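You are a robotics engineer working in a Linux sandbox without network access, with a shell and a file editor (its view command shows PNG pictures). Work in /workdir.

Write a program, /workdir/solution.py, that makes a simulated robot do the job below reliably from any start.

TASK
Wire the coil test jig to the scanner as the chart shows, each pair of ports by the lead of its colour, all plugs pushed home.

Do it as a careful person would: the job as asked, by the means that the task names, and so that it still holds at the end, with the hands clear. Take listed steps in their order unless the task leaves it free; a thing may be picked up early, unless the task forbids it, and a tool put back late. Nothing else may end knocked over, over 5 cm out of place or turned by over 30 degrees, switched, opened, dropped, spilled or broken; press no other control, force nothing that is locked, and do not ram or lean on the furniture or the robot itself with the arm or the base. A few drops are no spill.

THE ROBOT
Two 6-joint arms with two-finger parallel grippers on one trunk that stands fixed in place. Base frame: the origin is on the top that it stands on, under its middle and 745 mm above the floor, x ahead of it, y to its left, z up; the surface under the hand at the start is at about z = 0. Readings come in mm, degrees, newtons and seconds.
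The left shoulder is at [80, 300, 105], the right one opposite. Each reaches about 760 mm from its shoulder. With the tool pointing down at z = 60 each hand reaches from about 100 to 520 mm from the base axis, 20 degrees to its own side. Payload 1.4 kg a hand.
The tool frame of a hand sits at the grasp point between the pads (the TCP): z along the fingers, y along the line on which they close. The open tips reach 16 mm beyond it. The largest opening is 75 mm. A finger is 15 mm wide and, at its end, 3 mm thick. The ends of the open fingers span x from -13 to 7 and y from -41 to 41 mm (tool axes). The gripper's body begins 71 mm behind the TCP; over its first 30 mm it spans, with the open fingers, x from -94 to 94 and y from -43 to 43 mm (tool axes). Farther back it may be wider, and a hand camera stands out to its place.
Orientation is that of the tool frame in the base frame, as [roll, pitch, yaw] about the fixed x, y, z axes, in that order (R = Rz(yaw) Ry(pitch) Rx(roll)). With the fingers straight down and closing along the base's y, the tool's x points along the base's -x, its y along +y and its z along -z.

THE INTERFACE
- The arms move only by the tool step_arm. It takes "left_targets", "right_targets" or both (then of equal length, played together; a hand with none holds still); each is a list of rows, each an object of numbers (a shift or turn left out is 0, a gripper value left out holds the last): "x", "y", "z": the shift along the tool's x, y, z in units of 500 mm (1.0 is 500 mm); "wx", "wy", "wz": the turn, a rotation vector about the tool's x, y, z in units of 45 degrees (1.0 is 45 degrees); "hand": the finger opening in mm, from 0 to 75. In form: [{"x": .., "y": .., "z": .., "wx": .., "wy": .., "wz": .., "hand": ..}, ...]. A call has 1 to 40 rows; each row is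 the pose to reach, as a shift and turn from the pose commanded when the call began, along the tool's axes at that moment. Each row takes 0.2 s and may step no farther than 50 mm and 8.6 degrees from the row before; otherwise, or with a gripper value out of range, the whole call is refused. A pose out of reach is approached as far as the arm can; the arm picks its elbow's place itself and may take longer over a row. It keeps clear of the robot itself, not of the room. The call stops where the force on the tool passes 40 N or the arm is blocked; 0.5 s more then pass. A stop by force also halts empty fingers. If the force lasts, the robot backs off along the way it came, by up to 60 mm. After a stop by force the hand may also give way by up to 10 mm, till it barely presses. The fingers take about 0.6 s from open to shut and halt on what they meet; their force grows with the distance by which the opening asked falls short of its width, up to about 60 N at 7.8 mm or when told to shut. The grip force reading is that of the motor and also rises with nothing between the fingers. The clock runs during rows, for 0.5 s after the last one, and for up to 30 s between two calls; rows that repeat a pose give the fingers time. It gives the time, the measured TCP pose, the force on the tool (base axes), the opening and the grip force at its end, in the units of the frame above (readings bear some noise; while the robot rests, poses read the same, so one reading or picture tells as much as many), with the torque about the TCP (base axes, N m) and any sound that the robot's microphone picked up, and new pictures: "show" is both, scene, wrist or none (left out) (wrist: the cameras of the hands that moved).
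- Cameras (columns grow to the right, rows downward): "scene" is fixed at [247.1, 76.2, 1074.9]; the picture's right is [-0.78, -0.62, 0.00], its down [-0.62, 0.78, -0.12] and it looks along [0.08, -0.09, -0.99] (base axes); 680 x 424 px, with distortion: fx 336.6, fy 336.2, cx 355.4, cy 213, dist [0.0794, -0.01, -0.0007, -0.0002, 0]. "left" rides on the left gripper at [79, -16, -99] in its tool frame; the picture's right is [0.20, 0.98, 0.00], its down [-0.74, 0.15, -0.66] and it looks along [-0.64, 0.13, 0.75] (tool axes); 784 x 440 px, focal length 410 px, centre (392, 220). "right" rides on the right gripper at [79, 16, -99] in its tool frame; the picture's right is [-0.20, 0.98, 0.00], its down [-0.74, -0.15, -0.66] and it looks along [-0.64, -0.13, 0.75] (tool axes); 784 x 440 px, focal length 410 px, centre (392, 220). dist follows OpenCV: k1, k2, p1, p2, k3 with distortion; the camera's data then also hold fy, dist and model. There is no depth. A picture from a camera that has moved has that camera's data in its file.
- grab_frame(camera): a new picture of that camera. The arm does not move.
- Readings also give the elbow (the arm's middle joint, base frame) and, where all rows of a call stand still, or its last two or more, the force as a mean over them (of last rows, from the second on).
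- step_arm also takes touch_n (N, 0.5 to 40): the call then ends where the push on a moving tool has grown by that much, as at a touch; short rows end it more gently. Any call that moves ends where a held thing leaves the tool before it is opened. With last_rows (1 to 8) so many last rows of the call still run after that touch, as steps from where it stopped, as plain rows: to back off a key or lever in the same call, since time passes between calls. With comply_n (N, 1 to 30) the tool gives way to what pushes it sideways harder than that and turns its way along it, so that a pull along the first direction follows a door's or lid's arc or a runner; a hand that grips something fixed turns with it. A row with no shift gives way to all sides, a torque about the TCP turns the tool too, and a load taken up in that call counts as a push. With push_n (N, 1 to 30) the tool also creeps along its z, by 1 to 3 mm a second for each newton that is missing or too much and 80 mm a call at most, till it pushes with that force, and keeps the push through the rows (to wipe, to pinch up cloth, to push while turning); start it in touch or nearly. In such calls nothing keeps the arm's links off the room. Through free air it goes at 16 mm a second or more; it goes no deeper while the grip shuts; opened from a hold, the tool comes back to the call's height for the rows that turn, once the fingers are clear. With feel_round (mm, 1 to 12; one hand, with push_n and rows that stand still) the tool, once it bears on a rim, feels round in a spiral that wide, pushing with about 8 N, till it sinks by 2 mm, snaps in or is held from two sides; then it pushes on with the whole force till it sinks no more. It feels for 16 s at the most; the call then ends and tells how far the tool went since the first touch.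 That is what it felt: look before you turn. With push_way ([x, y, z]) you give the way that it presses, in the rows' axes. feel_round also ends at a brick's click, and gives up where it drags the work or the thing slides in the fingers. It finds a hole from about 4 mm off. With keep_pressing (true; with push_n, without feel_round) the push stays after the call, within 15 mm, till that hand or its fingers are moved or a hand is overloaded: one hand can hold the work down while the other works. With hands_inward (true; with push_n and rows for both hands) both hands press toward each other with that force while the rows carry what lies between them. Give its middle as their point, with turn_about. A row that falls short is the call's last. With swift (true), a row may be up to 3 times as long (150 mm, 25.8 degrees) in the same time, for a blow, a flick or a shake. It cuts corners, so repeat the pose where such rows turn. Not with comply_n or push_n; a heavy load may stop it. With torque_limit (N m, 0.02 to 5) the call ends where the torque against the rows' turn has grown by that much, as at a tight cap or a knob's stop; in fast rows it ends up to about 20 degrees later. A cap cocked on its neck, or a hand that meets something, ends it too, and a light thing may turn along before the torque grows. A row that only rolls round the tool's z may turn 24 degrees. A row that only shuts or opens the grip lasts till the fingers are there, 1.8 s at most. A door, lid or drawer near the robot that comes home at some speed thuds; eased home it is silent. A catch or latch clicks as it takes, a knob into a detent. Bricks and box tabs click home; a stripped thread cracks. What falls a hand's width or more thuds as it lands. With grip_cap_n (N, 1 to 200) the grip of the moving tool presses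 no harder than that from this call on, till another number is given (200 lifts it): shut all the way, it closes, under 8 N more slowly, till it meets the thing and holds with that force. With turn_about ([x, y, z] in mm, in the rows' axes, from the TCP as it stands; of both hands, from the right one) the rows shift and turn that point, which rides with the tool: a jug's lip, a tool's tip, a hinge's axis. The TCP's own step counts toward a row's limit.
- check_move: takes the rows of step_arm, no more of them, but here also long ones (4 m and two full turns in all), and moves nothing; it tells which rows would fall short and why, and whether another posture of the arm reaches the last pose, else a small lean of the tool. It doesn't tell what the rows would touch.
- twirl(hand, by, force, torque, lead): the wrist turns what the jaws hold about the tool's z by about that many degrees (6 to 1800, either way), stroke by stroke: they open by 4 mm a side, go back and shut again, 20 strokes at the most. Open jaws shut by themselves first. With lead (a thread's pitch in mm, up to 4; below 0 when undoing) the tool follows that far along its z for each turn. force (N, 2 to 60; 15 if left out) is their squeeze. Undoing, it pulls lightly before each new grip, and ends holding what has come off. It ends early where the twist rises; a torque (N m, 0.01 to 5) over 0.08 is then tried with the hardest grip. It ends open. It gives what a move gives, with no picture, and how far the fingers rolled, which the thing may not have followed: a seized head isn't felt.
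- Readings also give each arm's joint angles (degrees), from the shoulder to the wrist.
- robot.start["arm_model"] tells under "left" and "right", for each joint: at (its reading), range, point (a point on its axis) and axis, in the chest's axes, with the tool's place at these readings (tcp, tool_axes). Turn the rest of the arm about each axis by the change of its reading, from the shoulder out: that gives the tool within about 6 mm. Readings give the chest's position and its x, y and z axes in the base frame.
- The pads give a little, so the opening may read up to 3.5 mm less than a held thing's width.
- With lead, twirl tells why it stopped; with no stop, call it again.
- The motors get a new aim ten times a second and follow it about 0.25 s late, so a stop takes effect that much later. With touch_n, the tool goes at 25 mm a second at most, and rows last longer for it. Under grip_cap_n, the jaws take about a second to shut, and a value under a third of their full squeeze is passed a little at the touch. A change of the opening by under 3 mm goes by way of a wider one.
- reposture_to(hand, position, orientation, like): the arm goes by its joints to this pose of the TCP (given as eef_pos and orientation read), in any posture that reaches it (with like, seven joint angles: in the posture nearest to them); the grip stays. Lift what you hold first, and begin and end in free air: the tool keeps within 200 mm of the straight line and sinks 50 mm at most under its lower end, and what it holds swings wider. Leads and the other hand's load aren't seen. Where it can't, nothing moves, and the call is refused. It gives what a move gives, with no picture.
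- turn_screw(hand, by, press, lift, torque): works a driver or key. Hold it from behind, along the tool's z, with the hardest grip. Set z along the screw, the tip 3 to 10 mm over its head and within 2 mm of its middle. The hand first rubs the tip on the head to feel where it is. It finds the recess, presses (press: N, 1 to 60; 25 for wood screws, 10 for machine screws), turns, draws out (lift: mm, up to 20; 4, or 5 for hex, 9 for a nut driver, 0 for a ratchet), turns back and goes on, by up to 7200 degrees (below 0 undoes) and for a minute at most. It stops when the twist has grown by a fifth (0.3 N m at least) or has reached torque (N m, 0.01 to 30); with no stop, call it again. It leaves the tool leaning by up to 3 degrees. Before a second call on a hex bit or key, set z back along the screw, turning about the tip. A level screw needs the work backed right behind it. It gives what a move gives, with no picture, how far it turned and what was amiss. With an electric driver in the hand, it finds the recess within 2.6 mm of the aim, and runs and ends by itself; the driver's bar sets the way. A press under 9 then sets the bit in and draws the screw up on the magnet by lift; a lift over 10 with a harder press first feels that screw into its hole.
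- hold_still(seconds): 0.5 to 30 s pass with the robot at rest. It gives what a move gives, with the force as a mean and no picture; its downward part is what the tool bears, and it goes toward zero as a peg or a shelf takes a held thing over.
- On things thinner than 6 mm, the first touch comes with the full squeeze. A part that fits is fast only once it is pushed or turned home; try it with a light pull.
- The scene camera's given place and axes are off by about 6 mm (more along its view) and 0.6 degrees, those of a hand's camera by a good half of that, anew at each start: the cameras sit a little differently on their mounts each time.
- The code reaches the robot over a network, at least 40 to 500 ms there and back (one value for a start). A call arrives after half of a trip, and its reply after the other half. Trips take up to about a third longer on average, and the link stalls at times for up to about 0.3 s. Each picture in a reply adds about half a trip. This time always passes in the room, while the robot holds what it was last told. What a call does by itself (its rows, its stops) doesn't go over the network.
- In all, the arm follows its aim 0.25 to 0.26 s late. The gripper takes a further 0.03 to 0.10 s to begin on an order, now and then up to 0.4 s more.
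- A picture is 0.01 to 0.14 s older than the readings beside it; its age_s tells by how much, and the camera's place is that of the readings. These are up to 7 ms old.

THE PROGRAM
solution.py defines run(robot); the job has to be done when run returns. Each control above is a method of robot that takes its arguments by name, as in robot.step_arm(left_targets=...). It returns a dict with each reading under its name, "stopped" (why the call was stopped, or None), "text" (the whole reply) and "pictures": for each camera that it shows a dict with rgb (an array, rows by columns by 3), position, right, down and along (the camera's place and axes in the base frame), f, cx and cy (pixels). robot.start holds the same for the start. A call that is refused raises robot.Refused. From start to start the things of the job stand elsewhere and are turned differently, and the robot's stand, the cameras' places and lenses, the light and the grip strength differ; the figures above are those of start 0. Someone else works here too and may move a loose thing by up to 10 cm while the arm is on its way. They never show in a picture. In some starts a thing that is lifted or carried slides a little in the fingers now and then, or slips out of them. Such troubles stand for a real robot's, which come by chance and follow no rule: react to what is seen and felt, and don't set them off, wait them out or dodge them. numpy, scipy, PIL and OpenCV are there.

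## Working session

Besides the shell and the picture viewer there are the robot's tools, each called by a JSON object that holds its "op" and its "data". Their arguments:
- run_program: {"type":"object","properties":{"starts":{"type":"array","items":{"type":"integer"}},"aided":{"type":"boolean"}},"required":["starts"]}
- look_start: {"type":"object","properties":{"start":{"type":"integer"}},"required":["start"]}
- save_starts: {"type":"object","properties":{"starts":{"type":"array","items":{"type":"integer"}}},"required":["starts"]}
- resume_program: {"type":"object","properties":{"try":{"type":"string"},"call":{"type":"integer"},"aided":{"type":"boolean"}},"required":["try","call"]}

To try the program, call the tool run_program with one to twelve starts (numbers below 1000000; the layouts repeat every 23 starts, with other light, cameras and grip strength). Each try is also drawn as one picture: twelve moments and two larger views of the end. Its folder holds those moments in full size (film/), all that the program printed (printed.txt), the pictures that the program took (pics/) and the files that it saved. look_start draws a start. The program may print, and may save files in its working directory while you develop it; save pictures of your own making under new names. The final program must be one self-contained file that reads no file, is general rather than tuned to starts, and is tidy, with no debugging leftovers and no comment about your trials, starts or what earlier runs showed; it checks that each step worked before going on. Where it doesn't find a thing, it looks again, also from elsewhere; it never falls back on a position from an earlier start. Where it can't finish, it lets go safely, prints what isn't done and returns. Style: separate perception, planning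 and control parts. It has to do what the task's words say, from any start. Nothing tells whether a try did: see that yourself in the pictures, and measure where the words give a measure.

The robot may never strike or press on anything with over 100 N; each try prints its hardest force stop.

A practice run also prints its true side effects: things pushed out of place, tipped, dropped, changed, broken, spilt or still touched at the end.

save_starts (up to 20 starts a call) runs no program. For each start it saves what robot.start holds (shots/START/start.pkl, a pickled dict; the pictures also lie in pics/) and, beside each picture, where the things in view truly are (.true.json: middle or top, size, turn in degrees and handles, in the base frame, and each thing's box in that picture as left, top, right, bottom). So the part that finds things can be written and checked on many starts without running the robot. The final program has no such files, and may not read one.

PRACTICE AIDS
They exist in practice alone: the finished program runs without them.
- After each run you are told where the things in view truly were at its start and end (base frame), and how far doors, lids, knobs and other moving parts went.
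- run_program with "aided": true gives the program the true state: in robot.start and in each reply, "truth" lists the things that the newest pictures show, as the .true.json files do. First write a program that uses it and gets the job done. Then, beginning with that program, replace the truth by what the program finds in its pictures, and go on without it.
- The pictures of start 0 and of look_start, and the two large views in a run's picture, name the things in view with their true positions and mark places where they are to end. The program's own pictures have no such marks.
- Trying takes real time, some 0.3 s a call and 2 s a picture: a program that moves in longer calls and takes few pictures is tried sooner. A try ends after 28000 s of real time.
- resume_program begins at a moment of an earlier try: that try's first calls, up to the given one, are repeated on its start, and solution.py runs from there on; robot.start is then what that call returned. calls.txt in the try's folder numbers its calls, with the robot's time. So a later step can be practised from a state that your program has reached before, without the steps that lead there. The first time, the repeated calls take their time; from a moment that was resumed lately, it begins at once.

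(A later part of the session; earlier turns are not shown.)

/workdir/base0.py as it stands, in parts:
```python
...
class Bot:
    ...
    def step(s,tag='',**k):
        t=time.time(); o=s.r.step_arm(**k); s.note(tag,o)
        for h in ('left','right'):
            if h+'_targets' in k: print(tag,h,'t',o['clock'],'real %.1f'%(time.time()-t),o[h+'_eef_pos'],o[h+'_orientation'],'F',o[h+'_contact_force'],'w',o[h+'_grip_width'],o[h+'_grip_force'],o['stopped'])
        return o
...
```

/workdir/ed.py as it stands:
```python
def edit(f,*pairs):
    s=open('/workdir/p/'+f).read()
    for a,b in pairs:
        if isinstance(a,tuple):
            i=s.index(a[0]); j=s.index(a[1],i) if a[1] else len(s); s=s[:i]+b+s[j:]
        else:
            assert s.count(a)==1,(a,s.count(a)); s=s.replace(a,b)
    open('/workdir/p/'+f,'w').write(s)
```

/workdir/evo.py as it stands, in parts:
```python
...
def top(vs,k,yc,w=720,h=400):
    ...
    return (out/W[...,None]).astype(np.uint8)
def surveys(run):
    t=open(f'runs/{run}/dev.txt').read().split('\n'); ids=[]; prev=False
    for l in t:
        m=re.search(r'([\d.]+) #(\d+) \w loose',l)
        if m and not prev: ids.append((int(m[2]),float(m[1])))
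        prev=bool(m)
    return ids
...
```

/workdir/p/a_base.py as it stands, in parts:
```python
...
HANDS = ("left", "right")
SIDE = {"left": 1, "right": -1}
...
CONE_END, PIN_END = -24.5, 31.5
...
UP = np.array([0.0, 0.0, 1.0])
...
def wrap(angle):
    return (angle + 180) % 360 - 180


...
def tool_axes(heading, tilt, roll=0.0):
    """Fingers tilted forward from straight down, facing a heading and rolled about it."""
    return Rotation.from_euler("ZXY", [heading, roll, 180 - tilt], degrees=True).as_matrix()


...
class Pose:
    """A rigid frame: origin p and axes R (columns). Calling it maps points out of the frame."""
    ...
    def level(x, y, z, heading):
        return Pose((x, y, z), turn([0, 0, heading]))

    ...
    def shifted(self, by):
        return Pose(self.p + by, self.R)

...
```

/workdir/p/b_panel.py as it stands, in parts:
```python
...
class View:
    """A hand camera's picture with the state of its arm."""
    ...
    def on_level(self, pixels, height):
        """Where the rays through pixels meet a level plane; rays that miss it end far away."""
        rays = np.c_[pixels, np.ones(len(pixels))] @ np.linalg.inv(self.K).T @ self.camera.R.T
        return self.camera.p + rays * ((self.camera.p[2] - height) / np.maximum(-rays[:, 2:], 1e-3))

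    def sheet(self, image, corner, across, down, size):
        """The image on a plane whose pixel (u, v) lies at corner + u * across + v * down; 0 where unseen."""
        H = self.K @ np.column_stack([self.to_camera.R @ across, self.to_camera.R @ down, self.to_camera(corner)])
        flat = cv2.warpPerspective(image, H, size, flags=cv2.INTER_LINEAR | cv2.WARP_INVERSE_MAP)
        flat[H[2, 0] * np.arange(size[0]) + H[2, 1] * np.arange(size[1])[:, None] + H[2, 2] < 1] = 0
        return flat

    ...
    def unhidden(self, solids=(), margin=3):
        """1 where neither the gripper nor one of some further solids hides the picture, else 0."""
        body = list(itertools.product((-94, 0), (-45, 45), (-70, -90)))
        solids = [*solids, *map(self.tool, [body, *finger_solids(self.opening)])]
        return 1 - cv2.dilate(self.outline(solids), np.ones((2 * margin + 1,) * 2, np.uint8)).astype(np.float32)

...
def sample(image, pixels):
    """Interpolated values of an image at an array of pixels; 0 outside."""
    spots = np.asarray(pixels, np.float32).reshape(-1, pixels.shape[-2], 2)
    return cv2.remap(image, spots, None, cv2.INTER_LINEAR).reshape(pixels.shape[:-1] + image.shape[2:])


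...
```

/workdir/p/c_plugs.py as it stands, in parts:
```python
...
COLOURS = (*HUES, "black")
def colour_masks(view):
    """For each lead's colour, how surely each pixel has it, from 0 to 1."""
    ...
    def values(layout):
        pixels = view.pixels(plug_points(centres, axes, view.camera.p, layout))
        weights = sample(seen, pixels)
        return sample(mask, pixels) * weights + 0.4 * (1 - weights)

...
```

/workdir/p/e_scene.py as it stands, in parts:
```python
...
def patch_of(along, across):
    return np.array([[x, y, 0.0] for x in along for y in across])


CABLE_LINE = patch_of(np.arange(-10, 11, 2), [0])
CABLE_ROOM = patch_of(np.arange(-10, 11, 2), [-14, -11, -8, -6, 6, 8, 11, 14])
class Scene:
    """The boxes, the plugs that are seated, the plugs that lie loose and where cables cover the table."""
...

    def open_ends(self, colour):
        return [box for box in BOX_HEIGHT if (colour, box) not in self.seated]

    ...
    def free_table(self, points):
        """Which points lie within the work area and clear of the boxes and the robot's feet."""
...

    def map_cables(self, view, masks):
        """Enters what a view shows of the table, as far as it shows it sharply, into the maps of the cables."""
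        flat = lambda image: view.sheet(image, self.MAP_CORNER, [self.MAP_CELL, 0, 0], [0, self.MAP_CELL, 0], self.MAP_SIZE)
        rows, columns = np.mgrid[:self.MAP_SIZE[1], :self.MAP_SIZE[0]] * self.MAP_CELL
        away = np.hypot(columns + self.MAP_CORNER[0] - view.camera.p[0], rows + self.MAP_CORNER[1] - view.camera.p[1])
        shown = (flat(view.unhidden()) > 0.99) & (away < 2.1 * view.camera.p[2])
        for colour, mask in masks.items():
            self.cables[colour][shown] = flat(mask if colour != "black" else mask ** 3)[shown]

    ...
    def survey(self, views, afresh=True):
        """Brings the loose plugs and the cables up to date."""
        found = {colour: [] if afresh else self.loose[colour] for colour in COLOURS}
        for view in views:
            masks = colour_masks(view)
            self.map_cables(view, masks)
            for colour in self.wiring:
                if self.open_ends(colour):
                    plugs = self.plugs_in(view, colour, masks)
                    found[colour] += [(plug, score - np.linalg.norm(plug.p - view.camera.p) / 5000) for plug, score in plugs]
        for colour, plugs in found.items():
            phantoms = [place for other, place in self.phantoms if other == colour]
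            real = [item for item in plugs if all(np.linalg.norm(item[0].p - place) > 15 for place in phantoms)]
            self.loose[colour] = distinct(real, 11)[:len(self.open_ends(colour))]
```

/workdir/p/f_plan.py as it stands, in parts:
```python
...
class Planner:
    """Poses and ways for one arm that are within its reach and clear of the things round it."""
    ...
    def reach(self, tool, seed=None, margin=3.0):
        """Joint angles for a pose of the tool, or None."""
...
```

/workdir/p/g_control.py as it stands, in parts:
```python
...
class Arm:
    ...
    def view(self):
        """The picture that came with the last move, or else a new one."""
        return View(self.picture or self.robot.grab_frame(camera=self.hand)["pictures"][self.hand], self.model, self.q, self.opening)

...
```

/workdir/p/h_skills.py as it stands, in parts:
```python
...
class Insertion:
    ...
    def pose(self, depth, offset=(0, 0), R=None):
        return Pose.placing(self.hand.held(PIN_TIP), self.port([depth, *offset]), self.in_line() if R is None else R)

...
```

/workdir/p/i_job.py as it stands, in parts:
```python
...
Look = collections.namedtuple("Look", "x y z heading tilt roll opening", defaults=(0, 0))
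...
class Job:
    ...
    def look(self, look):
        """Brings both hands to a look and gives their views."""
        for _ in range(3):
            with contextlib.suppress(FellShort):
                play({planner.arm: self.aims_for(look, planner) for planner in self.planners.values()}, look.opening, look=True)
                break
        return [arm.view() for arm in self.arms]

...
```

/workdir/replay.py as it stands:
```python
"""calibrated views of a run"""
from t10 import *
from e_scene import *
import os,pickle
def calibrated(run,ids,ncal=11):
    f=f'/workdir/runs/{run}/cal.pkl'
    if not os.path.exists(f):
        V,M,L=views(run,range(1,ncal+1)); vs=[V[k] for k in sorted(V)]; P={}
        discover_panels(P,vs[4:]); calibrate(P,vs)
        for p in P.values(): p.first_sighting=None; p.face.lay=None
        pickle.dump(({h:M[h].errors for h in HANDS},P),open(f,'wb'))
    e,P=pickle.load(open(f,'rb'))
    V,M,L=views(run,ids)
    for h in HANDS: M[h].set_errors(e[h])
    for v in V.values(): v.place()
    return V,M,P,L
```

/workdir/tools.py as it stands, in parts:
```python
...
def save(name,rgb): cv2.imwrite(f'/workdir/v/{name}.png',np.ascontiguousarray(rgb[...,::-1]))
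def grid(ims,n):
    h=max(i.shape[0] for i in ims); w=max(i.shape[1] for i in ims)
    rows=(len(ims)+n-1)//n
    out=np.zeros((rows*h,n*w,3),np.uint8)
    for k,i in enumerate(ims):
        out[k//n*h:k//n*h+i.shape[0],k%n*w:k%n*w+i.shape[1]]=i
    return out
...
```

```bash
cd /workdir; export OMP_NUM_THREADS=1; cp -r p p_020; cat > w14.py <<'E'
from evo import *
ims=[]
for s in map(int,sys.argv[1:]):
    V,M,P=survey(s)
    im=gam(top([v for v in V.values() if v.camera.R[2,2]<-.6],.96,20,1000,440),.8).copy(); cv2.putText(im,f'{s}',(3,14),0,.5,(255,0,255),1); ims.append(im)
save('a',grid(ims,2))
E
python w14.py 0 1 3 5 7 10
```

```text
(no output)
```

View /workdir/v/a.png

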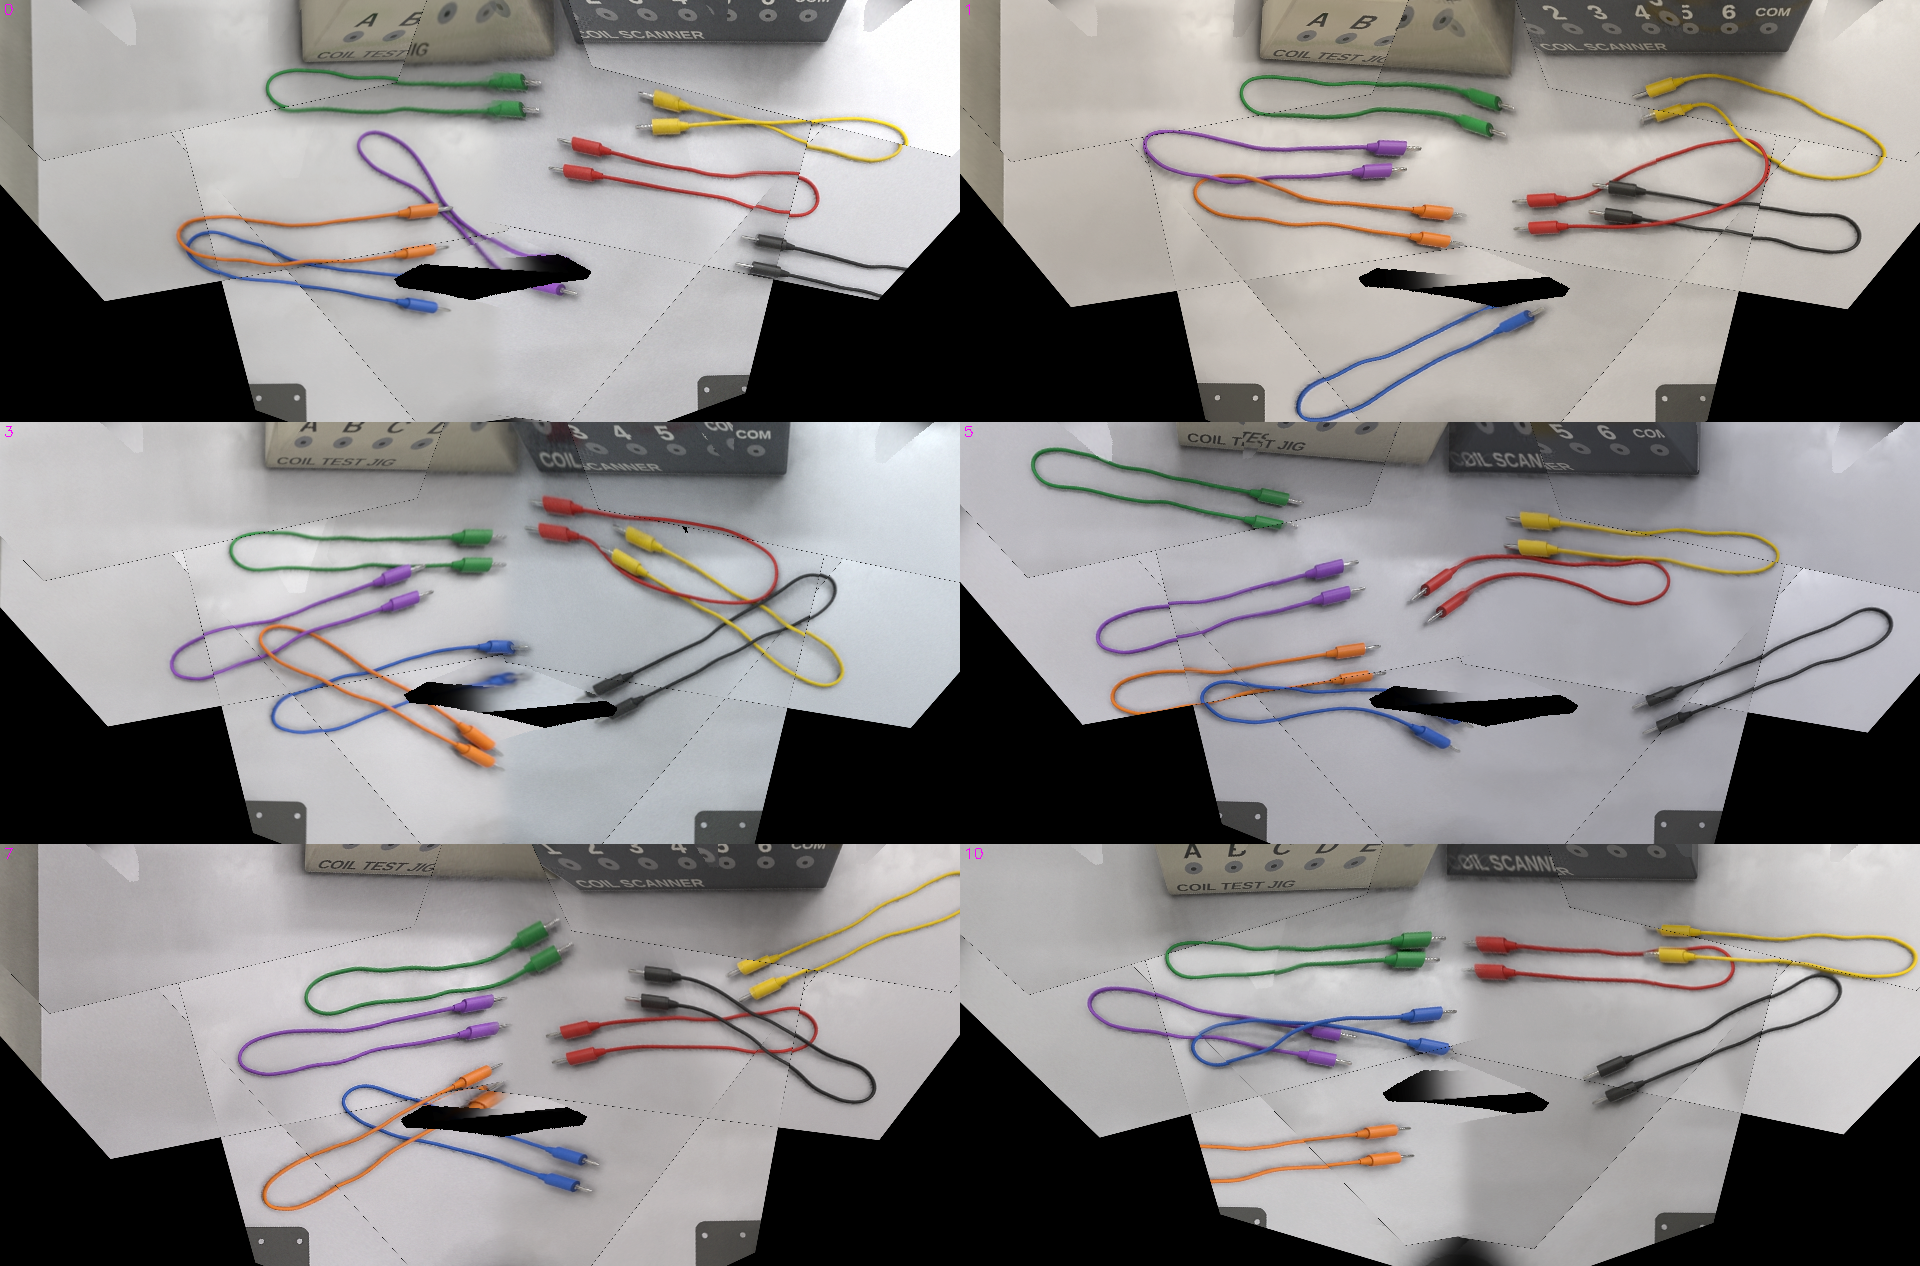

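```bash
cd /workdir; export OMP_NUM_THREADS=1; cat > w15.py <<'E'
from evo import *
from scipy.spatial import cKDTree
import time
def crossings(view, masks):
    """Where one lead runs over another, so that the lower one shows in two pieces: (upper, lower, place)."""
    seen = view.unhidden()
    found = []
    for lower, mask in masks.items():
        count, parts, stats, _ = cv2.connectedComponentsWithStats((mask * seen > 0.5).astype(np.uint8))
        pieces = [np.argwhere(parts == k)[:, ::-1] for k in range(1, count) if stats[k, cv2.CC_STAT_AREA] > 30]
        pieces = [(p, view.on_level(p, 3.0)) for p in pieces]
        for (pa, a), (pb, b) in itertools.combinations(pieces, 2):
            gaps, idx = cKDTree(b).query(a, distance_upper_bound=40)
            k = gaps.argmin()
            if np.isfinite(gaps[k]):
                line = np.linspace(pa[k], pb[idx[k]], 12)[2:-2]
                cover = {upper: sample(masks[upper] * seen, line).mean() for upper in masks if upper != lower}
                upper = max(cover, key=cover.get)
                found.append((upper, lower, (a[k] + b[idx[k]]) / 2, cover[upper], gaps[k]))
    return found
if __name__=='__main__':
  for s in map(int,sys.argv[1:]):
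    V,M,P=survey(s); sc=Scene(); sc.panels=P; out=[]; t=time.time()
    for k,v in V.items():
        if v.camera.R[2,2]<-.6:
            for u,l,p,c,g in crossings(v,colour_masks(v)):
                if c>0.5 and sc.free_table(p[None])[0] and np.linalg.norm(p-v.camera.p)<1.9*v.camera.p[2]: out.append((u,l,p,c,g,k))
    print('==',s,round(time.time()-t,1))
    import collections
    D=collections.defaultdict(list)
    for u,l,p,c,g,k in out: D[u,l].append('(%d,%d %.1f %d %d%s)'%(*p[:2],c,g,k[0],k[1][0]))
    for k in sorted(D): print(k,' '.join(D[k]))
E
python w15.py 0 1 3 5 7 10
```

```text
== 0 1.2
('black', 'yellow') (371,-183 0.9 6 3r)
('green', 'black') (385,4 0.5 25 3r) (414,2 0.5 26 3r) (409,-25 0.5 35 3l)
('orange', 'black') (215,214 0.9 8 2l) (269,65 0.8 16 3l)
('orange', 'blue') (216,206 0.7 10 2l) (217,207 0.6 9 3l) (230,324 0.7 6 3l)
('purple', 'black') (266,56 1.0 5 3l)
('yellow', 'black') (363,-239 0.9 12 2r) (359,-207 0.6 25 2r) (362,-194 0.6 17 2r) (360,-188 1.0 16 3r)
== 1 1.2
('black', 'green') (376,-26 0.9 11 2l) (375,-22 0.5 11 3l)
('black', 'purple') (324,76 0.5 8 3l)
('black', 'red') (298,-151 1.0 11 1r) (299,-153 0.8 12 2r)
('green', 'black') (363,-21 1.0 19 2l)
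('orange', 'purple') (303,214 0.7 9 1l) (303,212 0.7 9 2l) (302,212 0.8 9 3l)
('purple', 'black') (300,234 1.0 31 2l) (315,77 0.9 19 2l) (315,78 0.9 19 3l)
('purple', 'orange') (305,259 0.7 7 1l) (305,258 0.7 7 2l) (304,257 0.6 8 3l)
('red', 'black') (275,-276 1.0 5 1r) (258,-214 1.0 12 1r) (275,-274 1.0 5 2r) (258,-204 1.0 6 2r) (285,-128 0.6 31 2r) (255,-167 1.0 6 2r) (254,-131 0.6 39 3r) (254,-166 1.0 5 3r) (257,-205 1.0 5 3r) (274,-277 1.0 7 3r) (284,-129 0.7 35 3r)
('red', 'yellow') (329,-317 0.8 5 1r) (326,-320 0.8 5 2r) (324,-321 0.7 7 3r)
('yellow', 'black') (389,-200 1.0 8 0r) (394,-211 1.0 30 0r) (379,-215 0.7 26 1r) (414,-220 0.5 34 2r)
('yellow', 'red') (344,-295 0.9 6 1r) (343,-298 0.9 8 2r) (341,-300 0.7 12 3r)
== 3 1.1
('black', 'orange') (324,-157 0.5 26 3r)
('black', 'yellow') (260,-261 0.8 1 1r) (262,-264 1.0 2 2r) (261,-264 0.9 1 3r)
('orange', 'black') (154,43 1.0 10 2l)
('orange', 'blue') (232,135 0.5 9 1l) (192,114 0.5 8 2l) (219,179 0.6 7 2l) (230,133 0.6 7 3l) (219,179 0.7 6 3l)
('orange', 'purple') (264,246 0.9 32 1l) (249,239 0.6 6 1l) (264,246 0.6 31 2l) (248,239 0.8 5 2l) (248,240 0.7 5 3l)
('orange', 'yellow') (307,-186 0.6 9 1r)
('purple', 'black') (328,116 1.0 18 2l) (308,102 0.6 25 3l) (331,105 1.0 15 3l)
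('purple', 'orange') (271,197 0.6 9 1l) (271,199 0.6 8 2l) (270,201 0.7 8 3l)
('red', 'black') (317,-165 0.8 25 2r) (317,-164 0.8 22 3r)
('red', 'orange') (310,-186 1.0 4 2r) (311,-185 1.0 4 3r)
('red', 'yellow') (302,-264 0.6 11 1r) (311,-185 0.6 8 2r) (310,-184 0.7 8 3r)
('yellow', 'black') (281,-233 1.0 6 1r) (276,-303 1.0 6 1r) (281,-238 1.0 6 2r) (277,-307 1.0 6 3r) (281,-239 1.0 6 3r)
('yellow', 'red') (347,-109 0.7 36 1r)
== 5 1.2
('black', 'red') (311,24 0.5 7 2r)
('blue', 'orange') (197,264 0.8 5 1l) (214,184 0.7 19 2l) (213,185 0.9 18 3l)
('purple', 'black') (313,138 0.6 26 2l)
('red', 'black') (302,15 1.0 23 2r) (313,5 0.6 23 3r)
('red', 'orange') (220,140 1.0 6 3l)
('yellow', 'black') (351,-77 0.8 33 3r) (367,-65 0.6 21 3r) (366,-78 0.6 39 3r) (378,-80 0.8 31 3r)
== 7 1.2
('black', 'green') (386,-43 0.6 12 1r) (385,-41 0.9 10 2r)
('black', 'red') (313,-262 0.9 3 1r) (274,-278 0.9 2 1r) (308,-227 0.9 2 1r) (312,-266 1.0 3 2r) (307,-230 0.9 3 2r) (271,-282 1.0 4 3r) (306,-231 1.0 4 3r) (283,-321 0.9 2 3r) (311,-267 1.0 5 3r)
('orange', 'blue') (193,127 0.8 5 2l) (182,90 0.7 6 2l)
('purple', 'black') (326,25 1.0 19 2r) (300,36 0.6 24 3r) (294,5 0.9 13 3l)
('yellow', 'black') (352,-287 0.6 24 2r) (345,-280 0.6 25 3r)
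== 10 1.5
('black', 'green') (380,61 0.8 4 2r) (381,61 0.8 2 2l) (380,58 0.7 2 3l)
('blue', 'black') (274,204 1.0 9 2l) (293,172 1.0 5 2l) (294,172 0.9 8 3l) (273,206 1.0 8 3l) (304,220 0.9 22 3l)
('blue', 'purple') (288,272 1.0 5 1l) (300,178 1.0 24 1l) (274,190 1.0 6 1l) (292,152 1.0 5 1l) (277,197 1.0 5 2l) (307,204 1.0 15 2l) (298,161 1.0 5 2l) (276,199 1.0 5 3l) (298,164 1.0 5 3l) (286,275 1.0 5 3l) (305,203 1.0 19 3l)
('green', 'black') (369,69 0.8 13 1l) (371,70 1.0 11 2l) (370,70 1.0 11 3l)
('orange', 'red') (381,-214 0.6 28 1r)
('red', 'black') (380,-21 0.6 3 2l) (363,-21 0.6 29 3r)
('yellow', 'black') (379,-238 0.7 21 2r) (381,-209 0.6 18 2r)
('yellow', 'red') (370,-281 0.9 6 1r) (371,-279 0.8 8 2r) (370,-278 0.7 10 3r)
```

```bash
cd /workdir; export OMP_NUM_THREADS=1; cat > w16.py <<'E'
from evo import *
ims=[]
for s,key,c in ((1,(2,'right'),(335,-305)),(1,(2,'left'),(303,235)),(3,(2,'left'),(258,225)),(3,(2,'right'),(320,-200)),(3,(3,'right'),(275,-270)),(0,(3,'left'),(225,280))):
    V,M,P=survey(s); v=V[key]; k=3
    im=v.sheet(v.rgb,[c[0]+70,c[1]+105,3.],[0,-1/k,0],[-1/k,0,0],(630,420)); ims.append(gam(im,.8))
save('a',grid(ims,3))
E
python w16.py
```

```text
(no output)
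```

View /workdir/v/a.png

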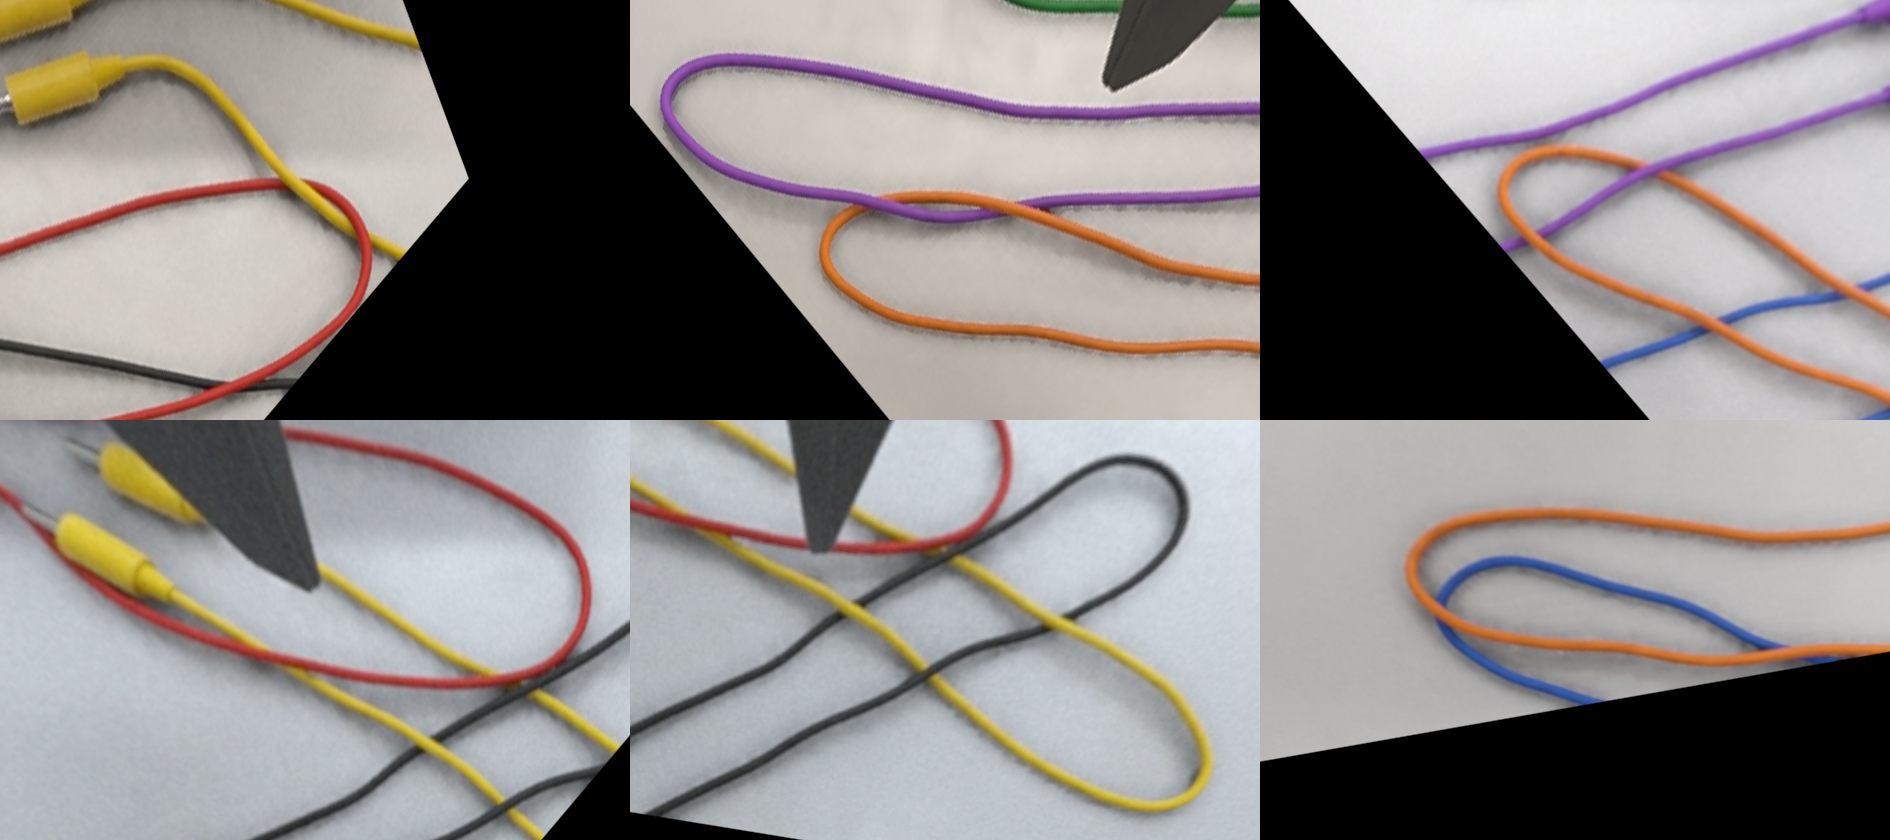

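```bash
cd /workdir; export OMP_NUM_THREADS=1; cat > w17.py <<'E'
from evo import *
from i_job import *
import types
V,M,P=survey(0); sc=Scene(); sc.panels=P
pics={h:dict(rgb=np.zeros((440,784,3),np.uint8),f=410,cx=392,cy=220) for h in HANDS}
PL={h:Planner(types.SimpleNamespace(hand=h,model=M[h]),sc) for h in HANDS}
def vw(look,h):
    s=SIDE[h]; g=Pose((look.x,s*look.y,look.z),tool_axes(s*look.heading,look.tilt,s*look.roll))
    for by in range(0,50,4):
        q=PL[h].reach(g.shifted(-UP*by))
        if q is not None:
            if by: print('lowered',look,h,by)
            return View(pics[h],M[h],q,look.opening)
    print('no',look,h)
def cov(looks):
    best=np.full((250,540),9.)
    r,c=np.mgrid[:250,:540]*2.
    for l in looks:
        for h in HANDS:
            v=vw(l,h)
            if v is None: continue
            m=v.sheet(v.unhidden(),[500,540,2.],[0,-2,0],[-2,0,0],(540,250))>.99
            d=np.hypot(500-r-v.camera.p[0],540-c-v.camera.p[1])/v.camera.p[2]
            best=np.where(m,np.minimum(best,d),best)
    im=cv2.applyColorMap(np.uint8(np.clip(best/2.1,0,1)*255),cv2.COLORMAP_JET)[...,::-1].copy(); im[best>2.1]=0
    for x in (445,300,200,100): im[int((500-x)/2),::4]=255
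    for y in range(-400,401,200): im[::4,int((540-y)/2)]=255
    return im
R=Look(280,300,155,-90,5,opening=75)
c=lambda l:l._replace(opening=0)
A=Look(280,260,165,-90,0,opening=75); B=Look(290,230,165,-90,-8,opening=75)
O=Look(290,260,160,60,0,opening=75); O2=Look(260,310,160,70,-5,opening=0); N=Look(170,250,150,-90,0,opening=75);N2=Look(160,170,150,-80,0,opening=0)
sets=[[R],[R,c(R)],[A,c(A)],[B,c(B)],[A,c(A),O2],[A,c(A),O2,Look(330,380,150,-60,0,opening=0),Look(190,330,150,-90,0,opening=0)],[Look(340,250,160,-90,0,opening=0),Look(200,250,160,-90,0,opening=0)],[Look(360,270,160,-90,0,opening=0),Look(210,270,160,-90,0,opening=0),Look(230,270,160,80,0,opening=0),Look(340,270,160,75,0,opening=0)],[Look(280,230,165,-90,0,opening=0),Look(280,330,165,-90,0,opening=75)]]
save('a',grid([cov(s) for s in sets],3))
E
python w17.py
```

```text
lowered Look(x=280, y=300, z=155, heading=-90, tilt=5, roll=0, opening=75) right 4
lowered Look(x=280, y=300, z=155, heading=-90, tilt=5, roll=0, opening=75) right 4
lowered Look(x=280, y=300, z=155, heading=-90, tilt=5, roll=0, opening=0) right 4
lowered Look(x=280, y=260, z=165, heading=-90, tilt=0, roll=0, opening=75) left 4
lowered Look(x=280, y=260, z=165, heading=-90, tilt=0, roll=0, opening=75) right 12
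lowered Look(x=280, y=260, z=165, heading=-90, tilt=0, roll=0, opening=0) left 4
lowered Look(x=280, y=260, z=165, heading=-90, tilt=0, roll=0, opening=0) right 12
lowered Look(x=290, y=230, z=165, heading=-90, tilt=-8, roll=0, opening=75) left 12
lowered Look(x=290, y=230, z=165, heading=-90, tilt=-8, roll=0, opening=75) right 20
lowered Look(x=290, y=230, z=165, heading=-90, tilt=-8, roll=0, opening=0) left 12
lowered Look(x=290, y=230, z=165, heading=-90, tilt=-8, roll=0, opening=0) right 20
lowered Look(x=280, y=260, z=165, heading=-90, tilt=0, roll=0, opening=75) left 4
lowered Look(x=280, y=260, z=165, heading=-90, tilt=0, roll=0, opening=75) right 12
lowered Look(x=280, y=260, z=165, heading=-90, tilt=0, roll=0, opening=0) left 4
lowered Look(x=280, y=260, z=165, heading=-90, tilt=0, roll=0, opening=0) right 12
lowered Look(x=260, y=310, z=160, heading=70, tilt=-5, roll=0, opening=0) left 8
lowered Look(x=260, y=310, z=160, heading=70, tilt=-5, roll=0, opening=0) right 16
lowered Look(x=280, y=260, z=165, heading=-90, tilt=0, roll=0, opening=75) left 4
lowered Look(x=280, y=260, z=165, heading=-90, tilt=0, roll=0, opening=75) right 12
lowered Look(x=280, y=260, z=165, heading=-90, tilt=0, roll=0, opening=0) left 4
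lowered Look(x=280, y=260, z=165, heading=-90, tilt=0, roll=0, opening=0) right 12
lowered Look(x=260, y=310, z=160, heading=70, tilt=-5, roll=0, opening=0) left 8
lowered Look(x=260, y=310, z=160, heading=70, tilt=-5, roll=0, opening=0) right 16
lowered Look(x=190, y=330, z=150, heading=-90, tilt=0, roll=0, opening=0) left 24
lowered Look(x=190, y=330, z=150, heading=-90, tilt=0, roll=0, opening=0) right 32
lowered Look(x=340, y=250, z=160, heading=-90, tilt=0, roll=0, opening=0) right 4
lowered Look(x=200, y=250, z=160, heading=-90, tilt=0, roll=0, opening=0) left 16
lowered Look(x=200, y=250, z=160, heading=-90, tilt=0, roll=0, opening=0) right 24
lowered Look(x=360, y=270, z=160, heading=-90, tilt=0, roll=0, opening=0) right 8
lowered Look(x=210, y=270, z=160, heading=-90, tilt=0, roll=0, opening=0) left 16
lowered Look(x=210, y=270, z=160, heading=-90, tilt=0, roll=0, opening=0) right 24
lowered Look(x=230, y=270, z=160, heading=80, tilt=0, roll=0, opening=0) left 12
lowered Look(x=230, y=270, z=160, heading=80, tilt=0, roll=0, opening=0) right 20
lowered Look(x=340, y=270, z=160, heading=75, tilt=0, roll=0, opening=0) right 4
lowered Look(x=280, y=230, z=165, heading=-90, tilt=0, roll=0, opening=0) right 8
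lowered Look(x=280, y=330, z=165, heading=-90, tilt=0, roll=0, opening=75) left 4
lowered Look(x=280, y=330, z=165, heading=-90, tilt=0, roll=0, opening=75) right 12
```

View /workdir/v/a.png

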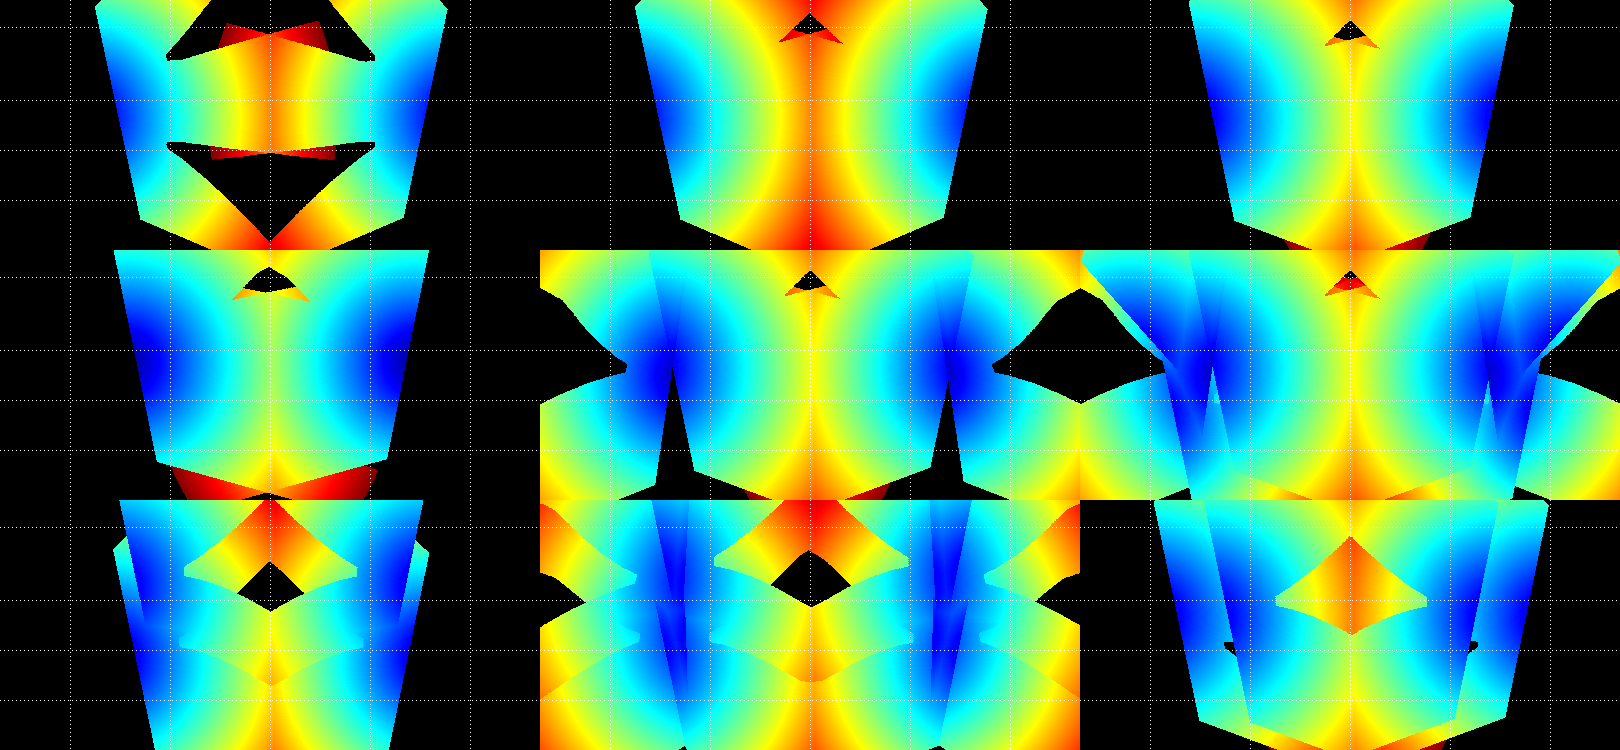

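```bash
cd /workdir; export OMP_NUM_THREADS=1; cat > e1.py <<'E'
from ed import *
edit('e_scene.py',
(("CABLE_LINE = ","    def open_ends"),'''class CableMap:
    """For each lead's colour, how surely it covers each place on the table."""

    CORNER, CELL, SIZE = np.array([0.0, -520.0, 2.5]), 1.5, (380, 694)
    STEP, BENDS = 5.0, np.array([0, -7, 7, -16, 16, -28, 28])

    def __init__(self):
        self.layers = {colour: np.full(self.SIZE[::-1], 0.1, np.float32) for colour in COLOURS}
        self.age()

    def age(self):
        """Lets any new view take the place of what is known."""
        self.grain = np.full(self.SIZE[::-1], 1300.0)

    def enter(self, view, masks):
        """Takes from a view those places that it shows finer than they are known."""
        flat = lambda image: view.sheet(image, self.CORNER, [self.CELL, 0, 0], [0, self.CELL, 0], self.SIZE)
        rows, columns = np.mgrid[:self.SIZE[1], :self.SIZE[0]] * self.CELL
        x, y, height = view.camera.p - self.CORNER
        grain = ((columns - x) ** 2 + (rows - y) ** 2) / height + height
        finer = (flat(view.unhidden()) > 0.99) & (grain < self.grain)
        self.grain[finer] = grain[finer]
        for colour, mask in masks.items():
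            self.layers[colour][finer] = flat(mask if colour != "black" else mask ** 3)[finer]

    def values(self, layer, points):
        return sample(layer, (points[..., :2] - self.CORNER[:2]) / self.CELL)

    def others(self, but=None):
        return np.max([layer for colour, layer in self.layers.items() if colour != but], axis=0)

    def cover(self, points, but=None):
        """How much of some places on the table is covered by leads, from 0 to 1."""
        return self.values(self.others(but), points).mean(axis=-1)

    def trace(self, colour, plug, length=300):
        """The course of a cable from its plug on, as far as it can be followed: a pose at every step."""
        own = cv2.GaussianBlur(self.layers[colour], (0, 0), 0.7)
        gain = np.maximum(own, 0.5 * cv2.dilate(self.others(colour), np.ones((2, 2), np.uint8))) - 0.55
        paths = np.array([[[*plug([CONE_END, across, 0])[:2], plug.heading + 180, 0]] for across in (-2, 0, 2)])
        for _ in range(int(length / self.STEP)):
            paths = np.repeat(paths, len(self.BENDS), axis=0)
            bends, last = np.resize(self.BENDS, len(paths)), paths[:, -1]
            headings = last[:, 2] + bends
            strides = self.STEP * np.c_[np.cos(np.radians(headings)), np.sin(np.radians(headings))]
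            gains = self.values(gain, last[:, None, :2] + strides[:, None] * [[0.5], [1]]).mean(axis=1)
            ends = np.c_[last[:, :2] + strides, headings, last[:, 3] + gains - (bends / 70) ** 2]
            order = np.argsort(-ends[:, 3])
            unlike = np.unique(np.round(ends[order, :3] / [2.5, 2.5, 15]), axis=0, return_index=True)[1]
            kept = order[np.sort(unlike)[:250]]
            paths = np.concatenate([paths[kept], ends[kept, None]], axis=1)
        path = paths[paths[:, :, 3].max(axis=1).argmax()]
        return [Pose.level(x, y, self.CORNER[2], heading) for x, y, heading, _ in path[:path[:, 3].argmax() + 1]]

    def leads_over(self, colour, course):
        """The other leads that lie across a cable's course."""
        points = np.vstack([pose(patch_of(np.arange(-self.STEP, 0), [0])) for pose in course])
        bare = 1 - self.values(self.layers[colour], points)
        depths = {other: np.convolve(bare * self.values(layer, points), np.ones(3) / 3).max() for other, layer in self.layers.items()}
        self.depths = depths #dev
        return {other for other, depth in depths.items() if depth > 0.45 and other != colour}


def winding(course):
    """By how much a cable turns to the left along its course."""
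    return sum(wrap(b.heading - a.heading) for a, b in zip(course, course[1:]))


class Scene:
    """The boxes, the plugs that are seated, the plugs that lie loose and the cables on the table."""

    def __init__(self):
        self.panels, self.wiring, self.cables = {}, {}, CableMap()
        self.seated, self.phantoms = set(), []
        self.loose = {colour: [] for colour in COLOURS}

'''),
(("    def map_cables","    def survey"),''),
('''        for view in views:
            masks = colour_masks(view)
            self.map_cables(view, masks)
''','''        if afresh:
            self.cables.age()
        for view in views:
            masks = colour_masks(view)
            self.cables.enter(view, masks)
'''))
E
python e1.py; cat > w18.py <<'E'
from evo import *
import time
ims=[]
for s in map(int,sys.argv[1:]):
    V,M,P=survey(s); sc=Scene(); sc.panels=P; sc.wiring={c:0 for c in COLOURS}
    vs=[v for v in V.values() if v.camera.R[2,2]<-.6]; t=time.time(); sc.survey(vs); t1=time.time()
    k=.96; im=gam(top(vs,k,20,1000,440),.8).copy(); px=lambda p:(int((520-p[1])*k),int((490-p[0])*k)); o=[]
    for c,f in sc.loose.items():
        for p,sco in f:
            co=sc.cables.trace(c,p); ov=sc.cables.leads_over(c,co); w=winding(co)
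            cv2.polylines(im,[np.array([px(q.p) for q in co])],False,(0,255,255) if w>0 else (255,0,255),1)
            o.append('%s:%d/%d'%(c[:3],len(co),w)+''.join(' <%s%.2f'%(a[:3],d) for a,d in sc.cables.depths.items() if d>.25 and a!=c))
    print(s,'%.1f %.1f'%(t1-t,time.time()-t1),' | '.join(o))
    cv2.putText(im,f'{s}',(3,14),0,.5,(255,0,255),1); ims.append(im)
save('a',grid(ims,2))
E
python w18.py 0 1 3 5 7 10 12 16
```

```text
0 2.8 1.4 red:61/195 | red:61/-182 | ora:61/170 | ora:61/-190 | yel:61/166 | yel:61/178 <bla0.29 | gre:61/-175 | gre:61/195 | blu:61/-188 <ora0.95 | pur:61/163 | bla:60/181 | bla:25/-7
1 2.8 1.4 red:61/180 <ora0.43 <yel1.00 | red:61/-159 <ora0.47 <yel1.00 <bla1.00 | ora:61/180 <red0.63 <pur0.96 | ora:61/-183 <red0.34 <pur0.98 | yel:61/-195 | yel:61/146 <red0.87 <ora0.42 | gre:61/205 | gre:61/-162 | blu:61/-176 | pur:61/174 | pur:61/-195 <red0.31 <ora0.98 | bla:61/-180 <red1.00 | bla:61/187 <red1.00
3 2.9 1.5 red:61/-171 | red:61/168 | ora:61/-176 <red0.45 <pur0.95 | ora:60/725 <bla0.66 | yel:61/-175 <red0.91 <ora0.65 <bla0.77 | yel:61/182 <red0.98 <ora0.65 <bla0.39 | gre:61/-183 <pur1.00 <bla0.31 | gre:61/177 | blu:61/190 <ora0.97 | blu:60/-178 <ora0.95 | pur:61/-180 <ora0.88 | pur:61/178 | bla:61/-189 <yel1.00 | bla:61/183 <yel1.00
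5 2.4 1.4 red:61/145 | red:61/-231 | ora:55/164 | ora:59/171 <blu1.00 <pur0.42 | yel:61/-182 | yel:61/187 | gre:61/189 | gre:61/-183 | blu:61/-169 | pur:61/-183 | pur:61/181 | bla:61/185 | bla:61/-176
7 2.6 1.5 red:61/173 <bla0.71 | red:61/-191 <bla0.66 | ora:61/186 | ora:61/-185 <red0.55 | yel:61/-176 | yel:61/177 | gre:61/-192 | gre:61/166 | blu:61/-183 <red0.29 <ora0.97 | blu:61/-180 <ora0.98 | pur:61/185 | pur:61/-173 | bla:61/-197 | bla:61/168
10 2.6 1.5 red:60/180 <ora0.46 <yel1.00 | red:61/-176 <ora0.64 <yel1.00 | ora:33/-7 | ora:31/-7 | yel:61/-186 | yel:61/177 | gre:61/-721 <bla0.93 | gre:61/174 <bla0.46 | blu:61/192 | blu:61/205 | pur:61/-181 <blu1.00 | pur:61/192 <blu1.00 | bla:61/182 | bla:61/-174
12 2.7 1.5 red:61/168 | red:61/-185 | ora:42/0 | ora:35/9 | yel:61/-170 | yel:61/178 <red0.80 <ora0.46 | gre:61/181 | gre:61/-179 | blu:61/351 | blu:20/7 | pur:61/-181 | pur:61/180 | bla:61/-180 <red1.00 <yel1.00 | bla:61/192 <red1.00 <yel0.99
16 2.7 1.5 red:61/188 | red:61/-189 | ora:44/23 | ora:61/-191 | yel:61/-174 | yel:61/185 | gre:61/-182 <pur1.00 | gre:61/187 <pur0.98 | blu:61/197 | blu:3/0 | pur:61/185 | pur:61/-178 | bla:61/192 | bla:60/-188
```

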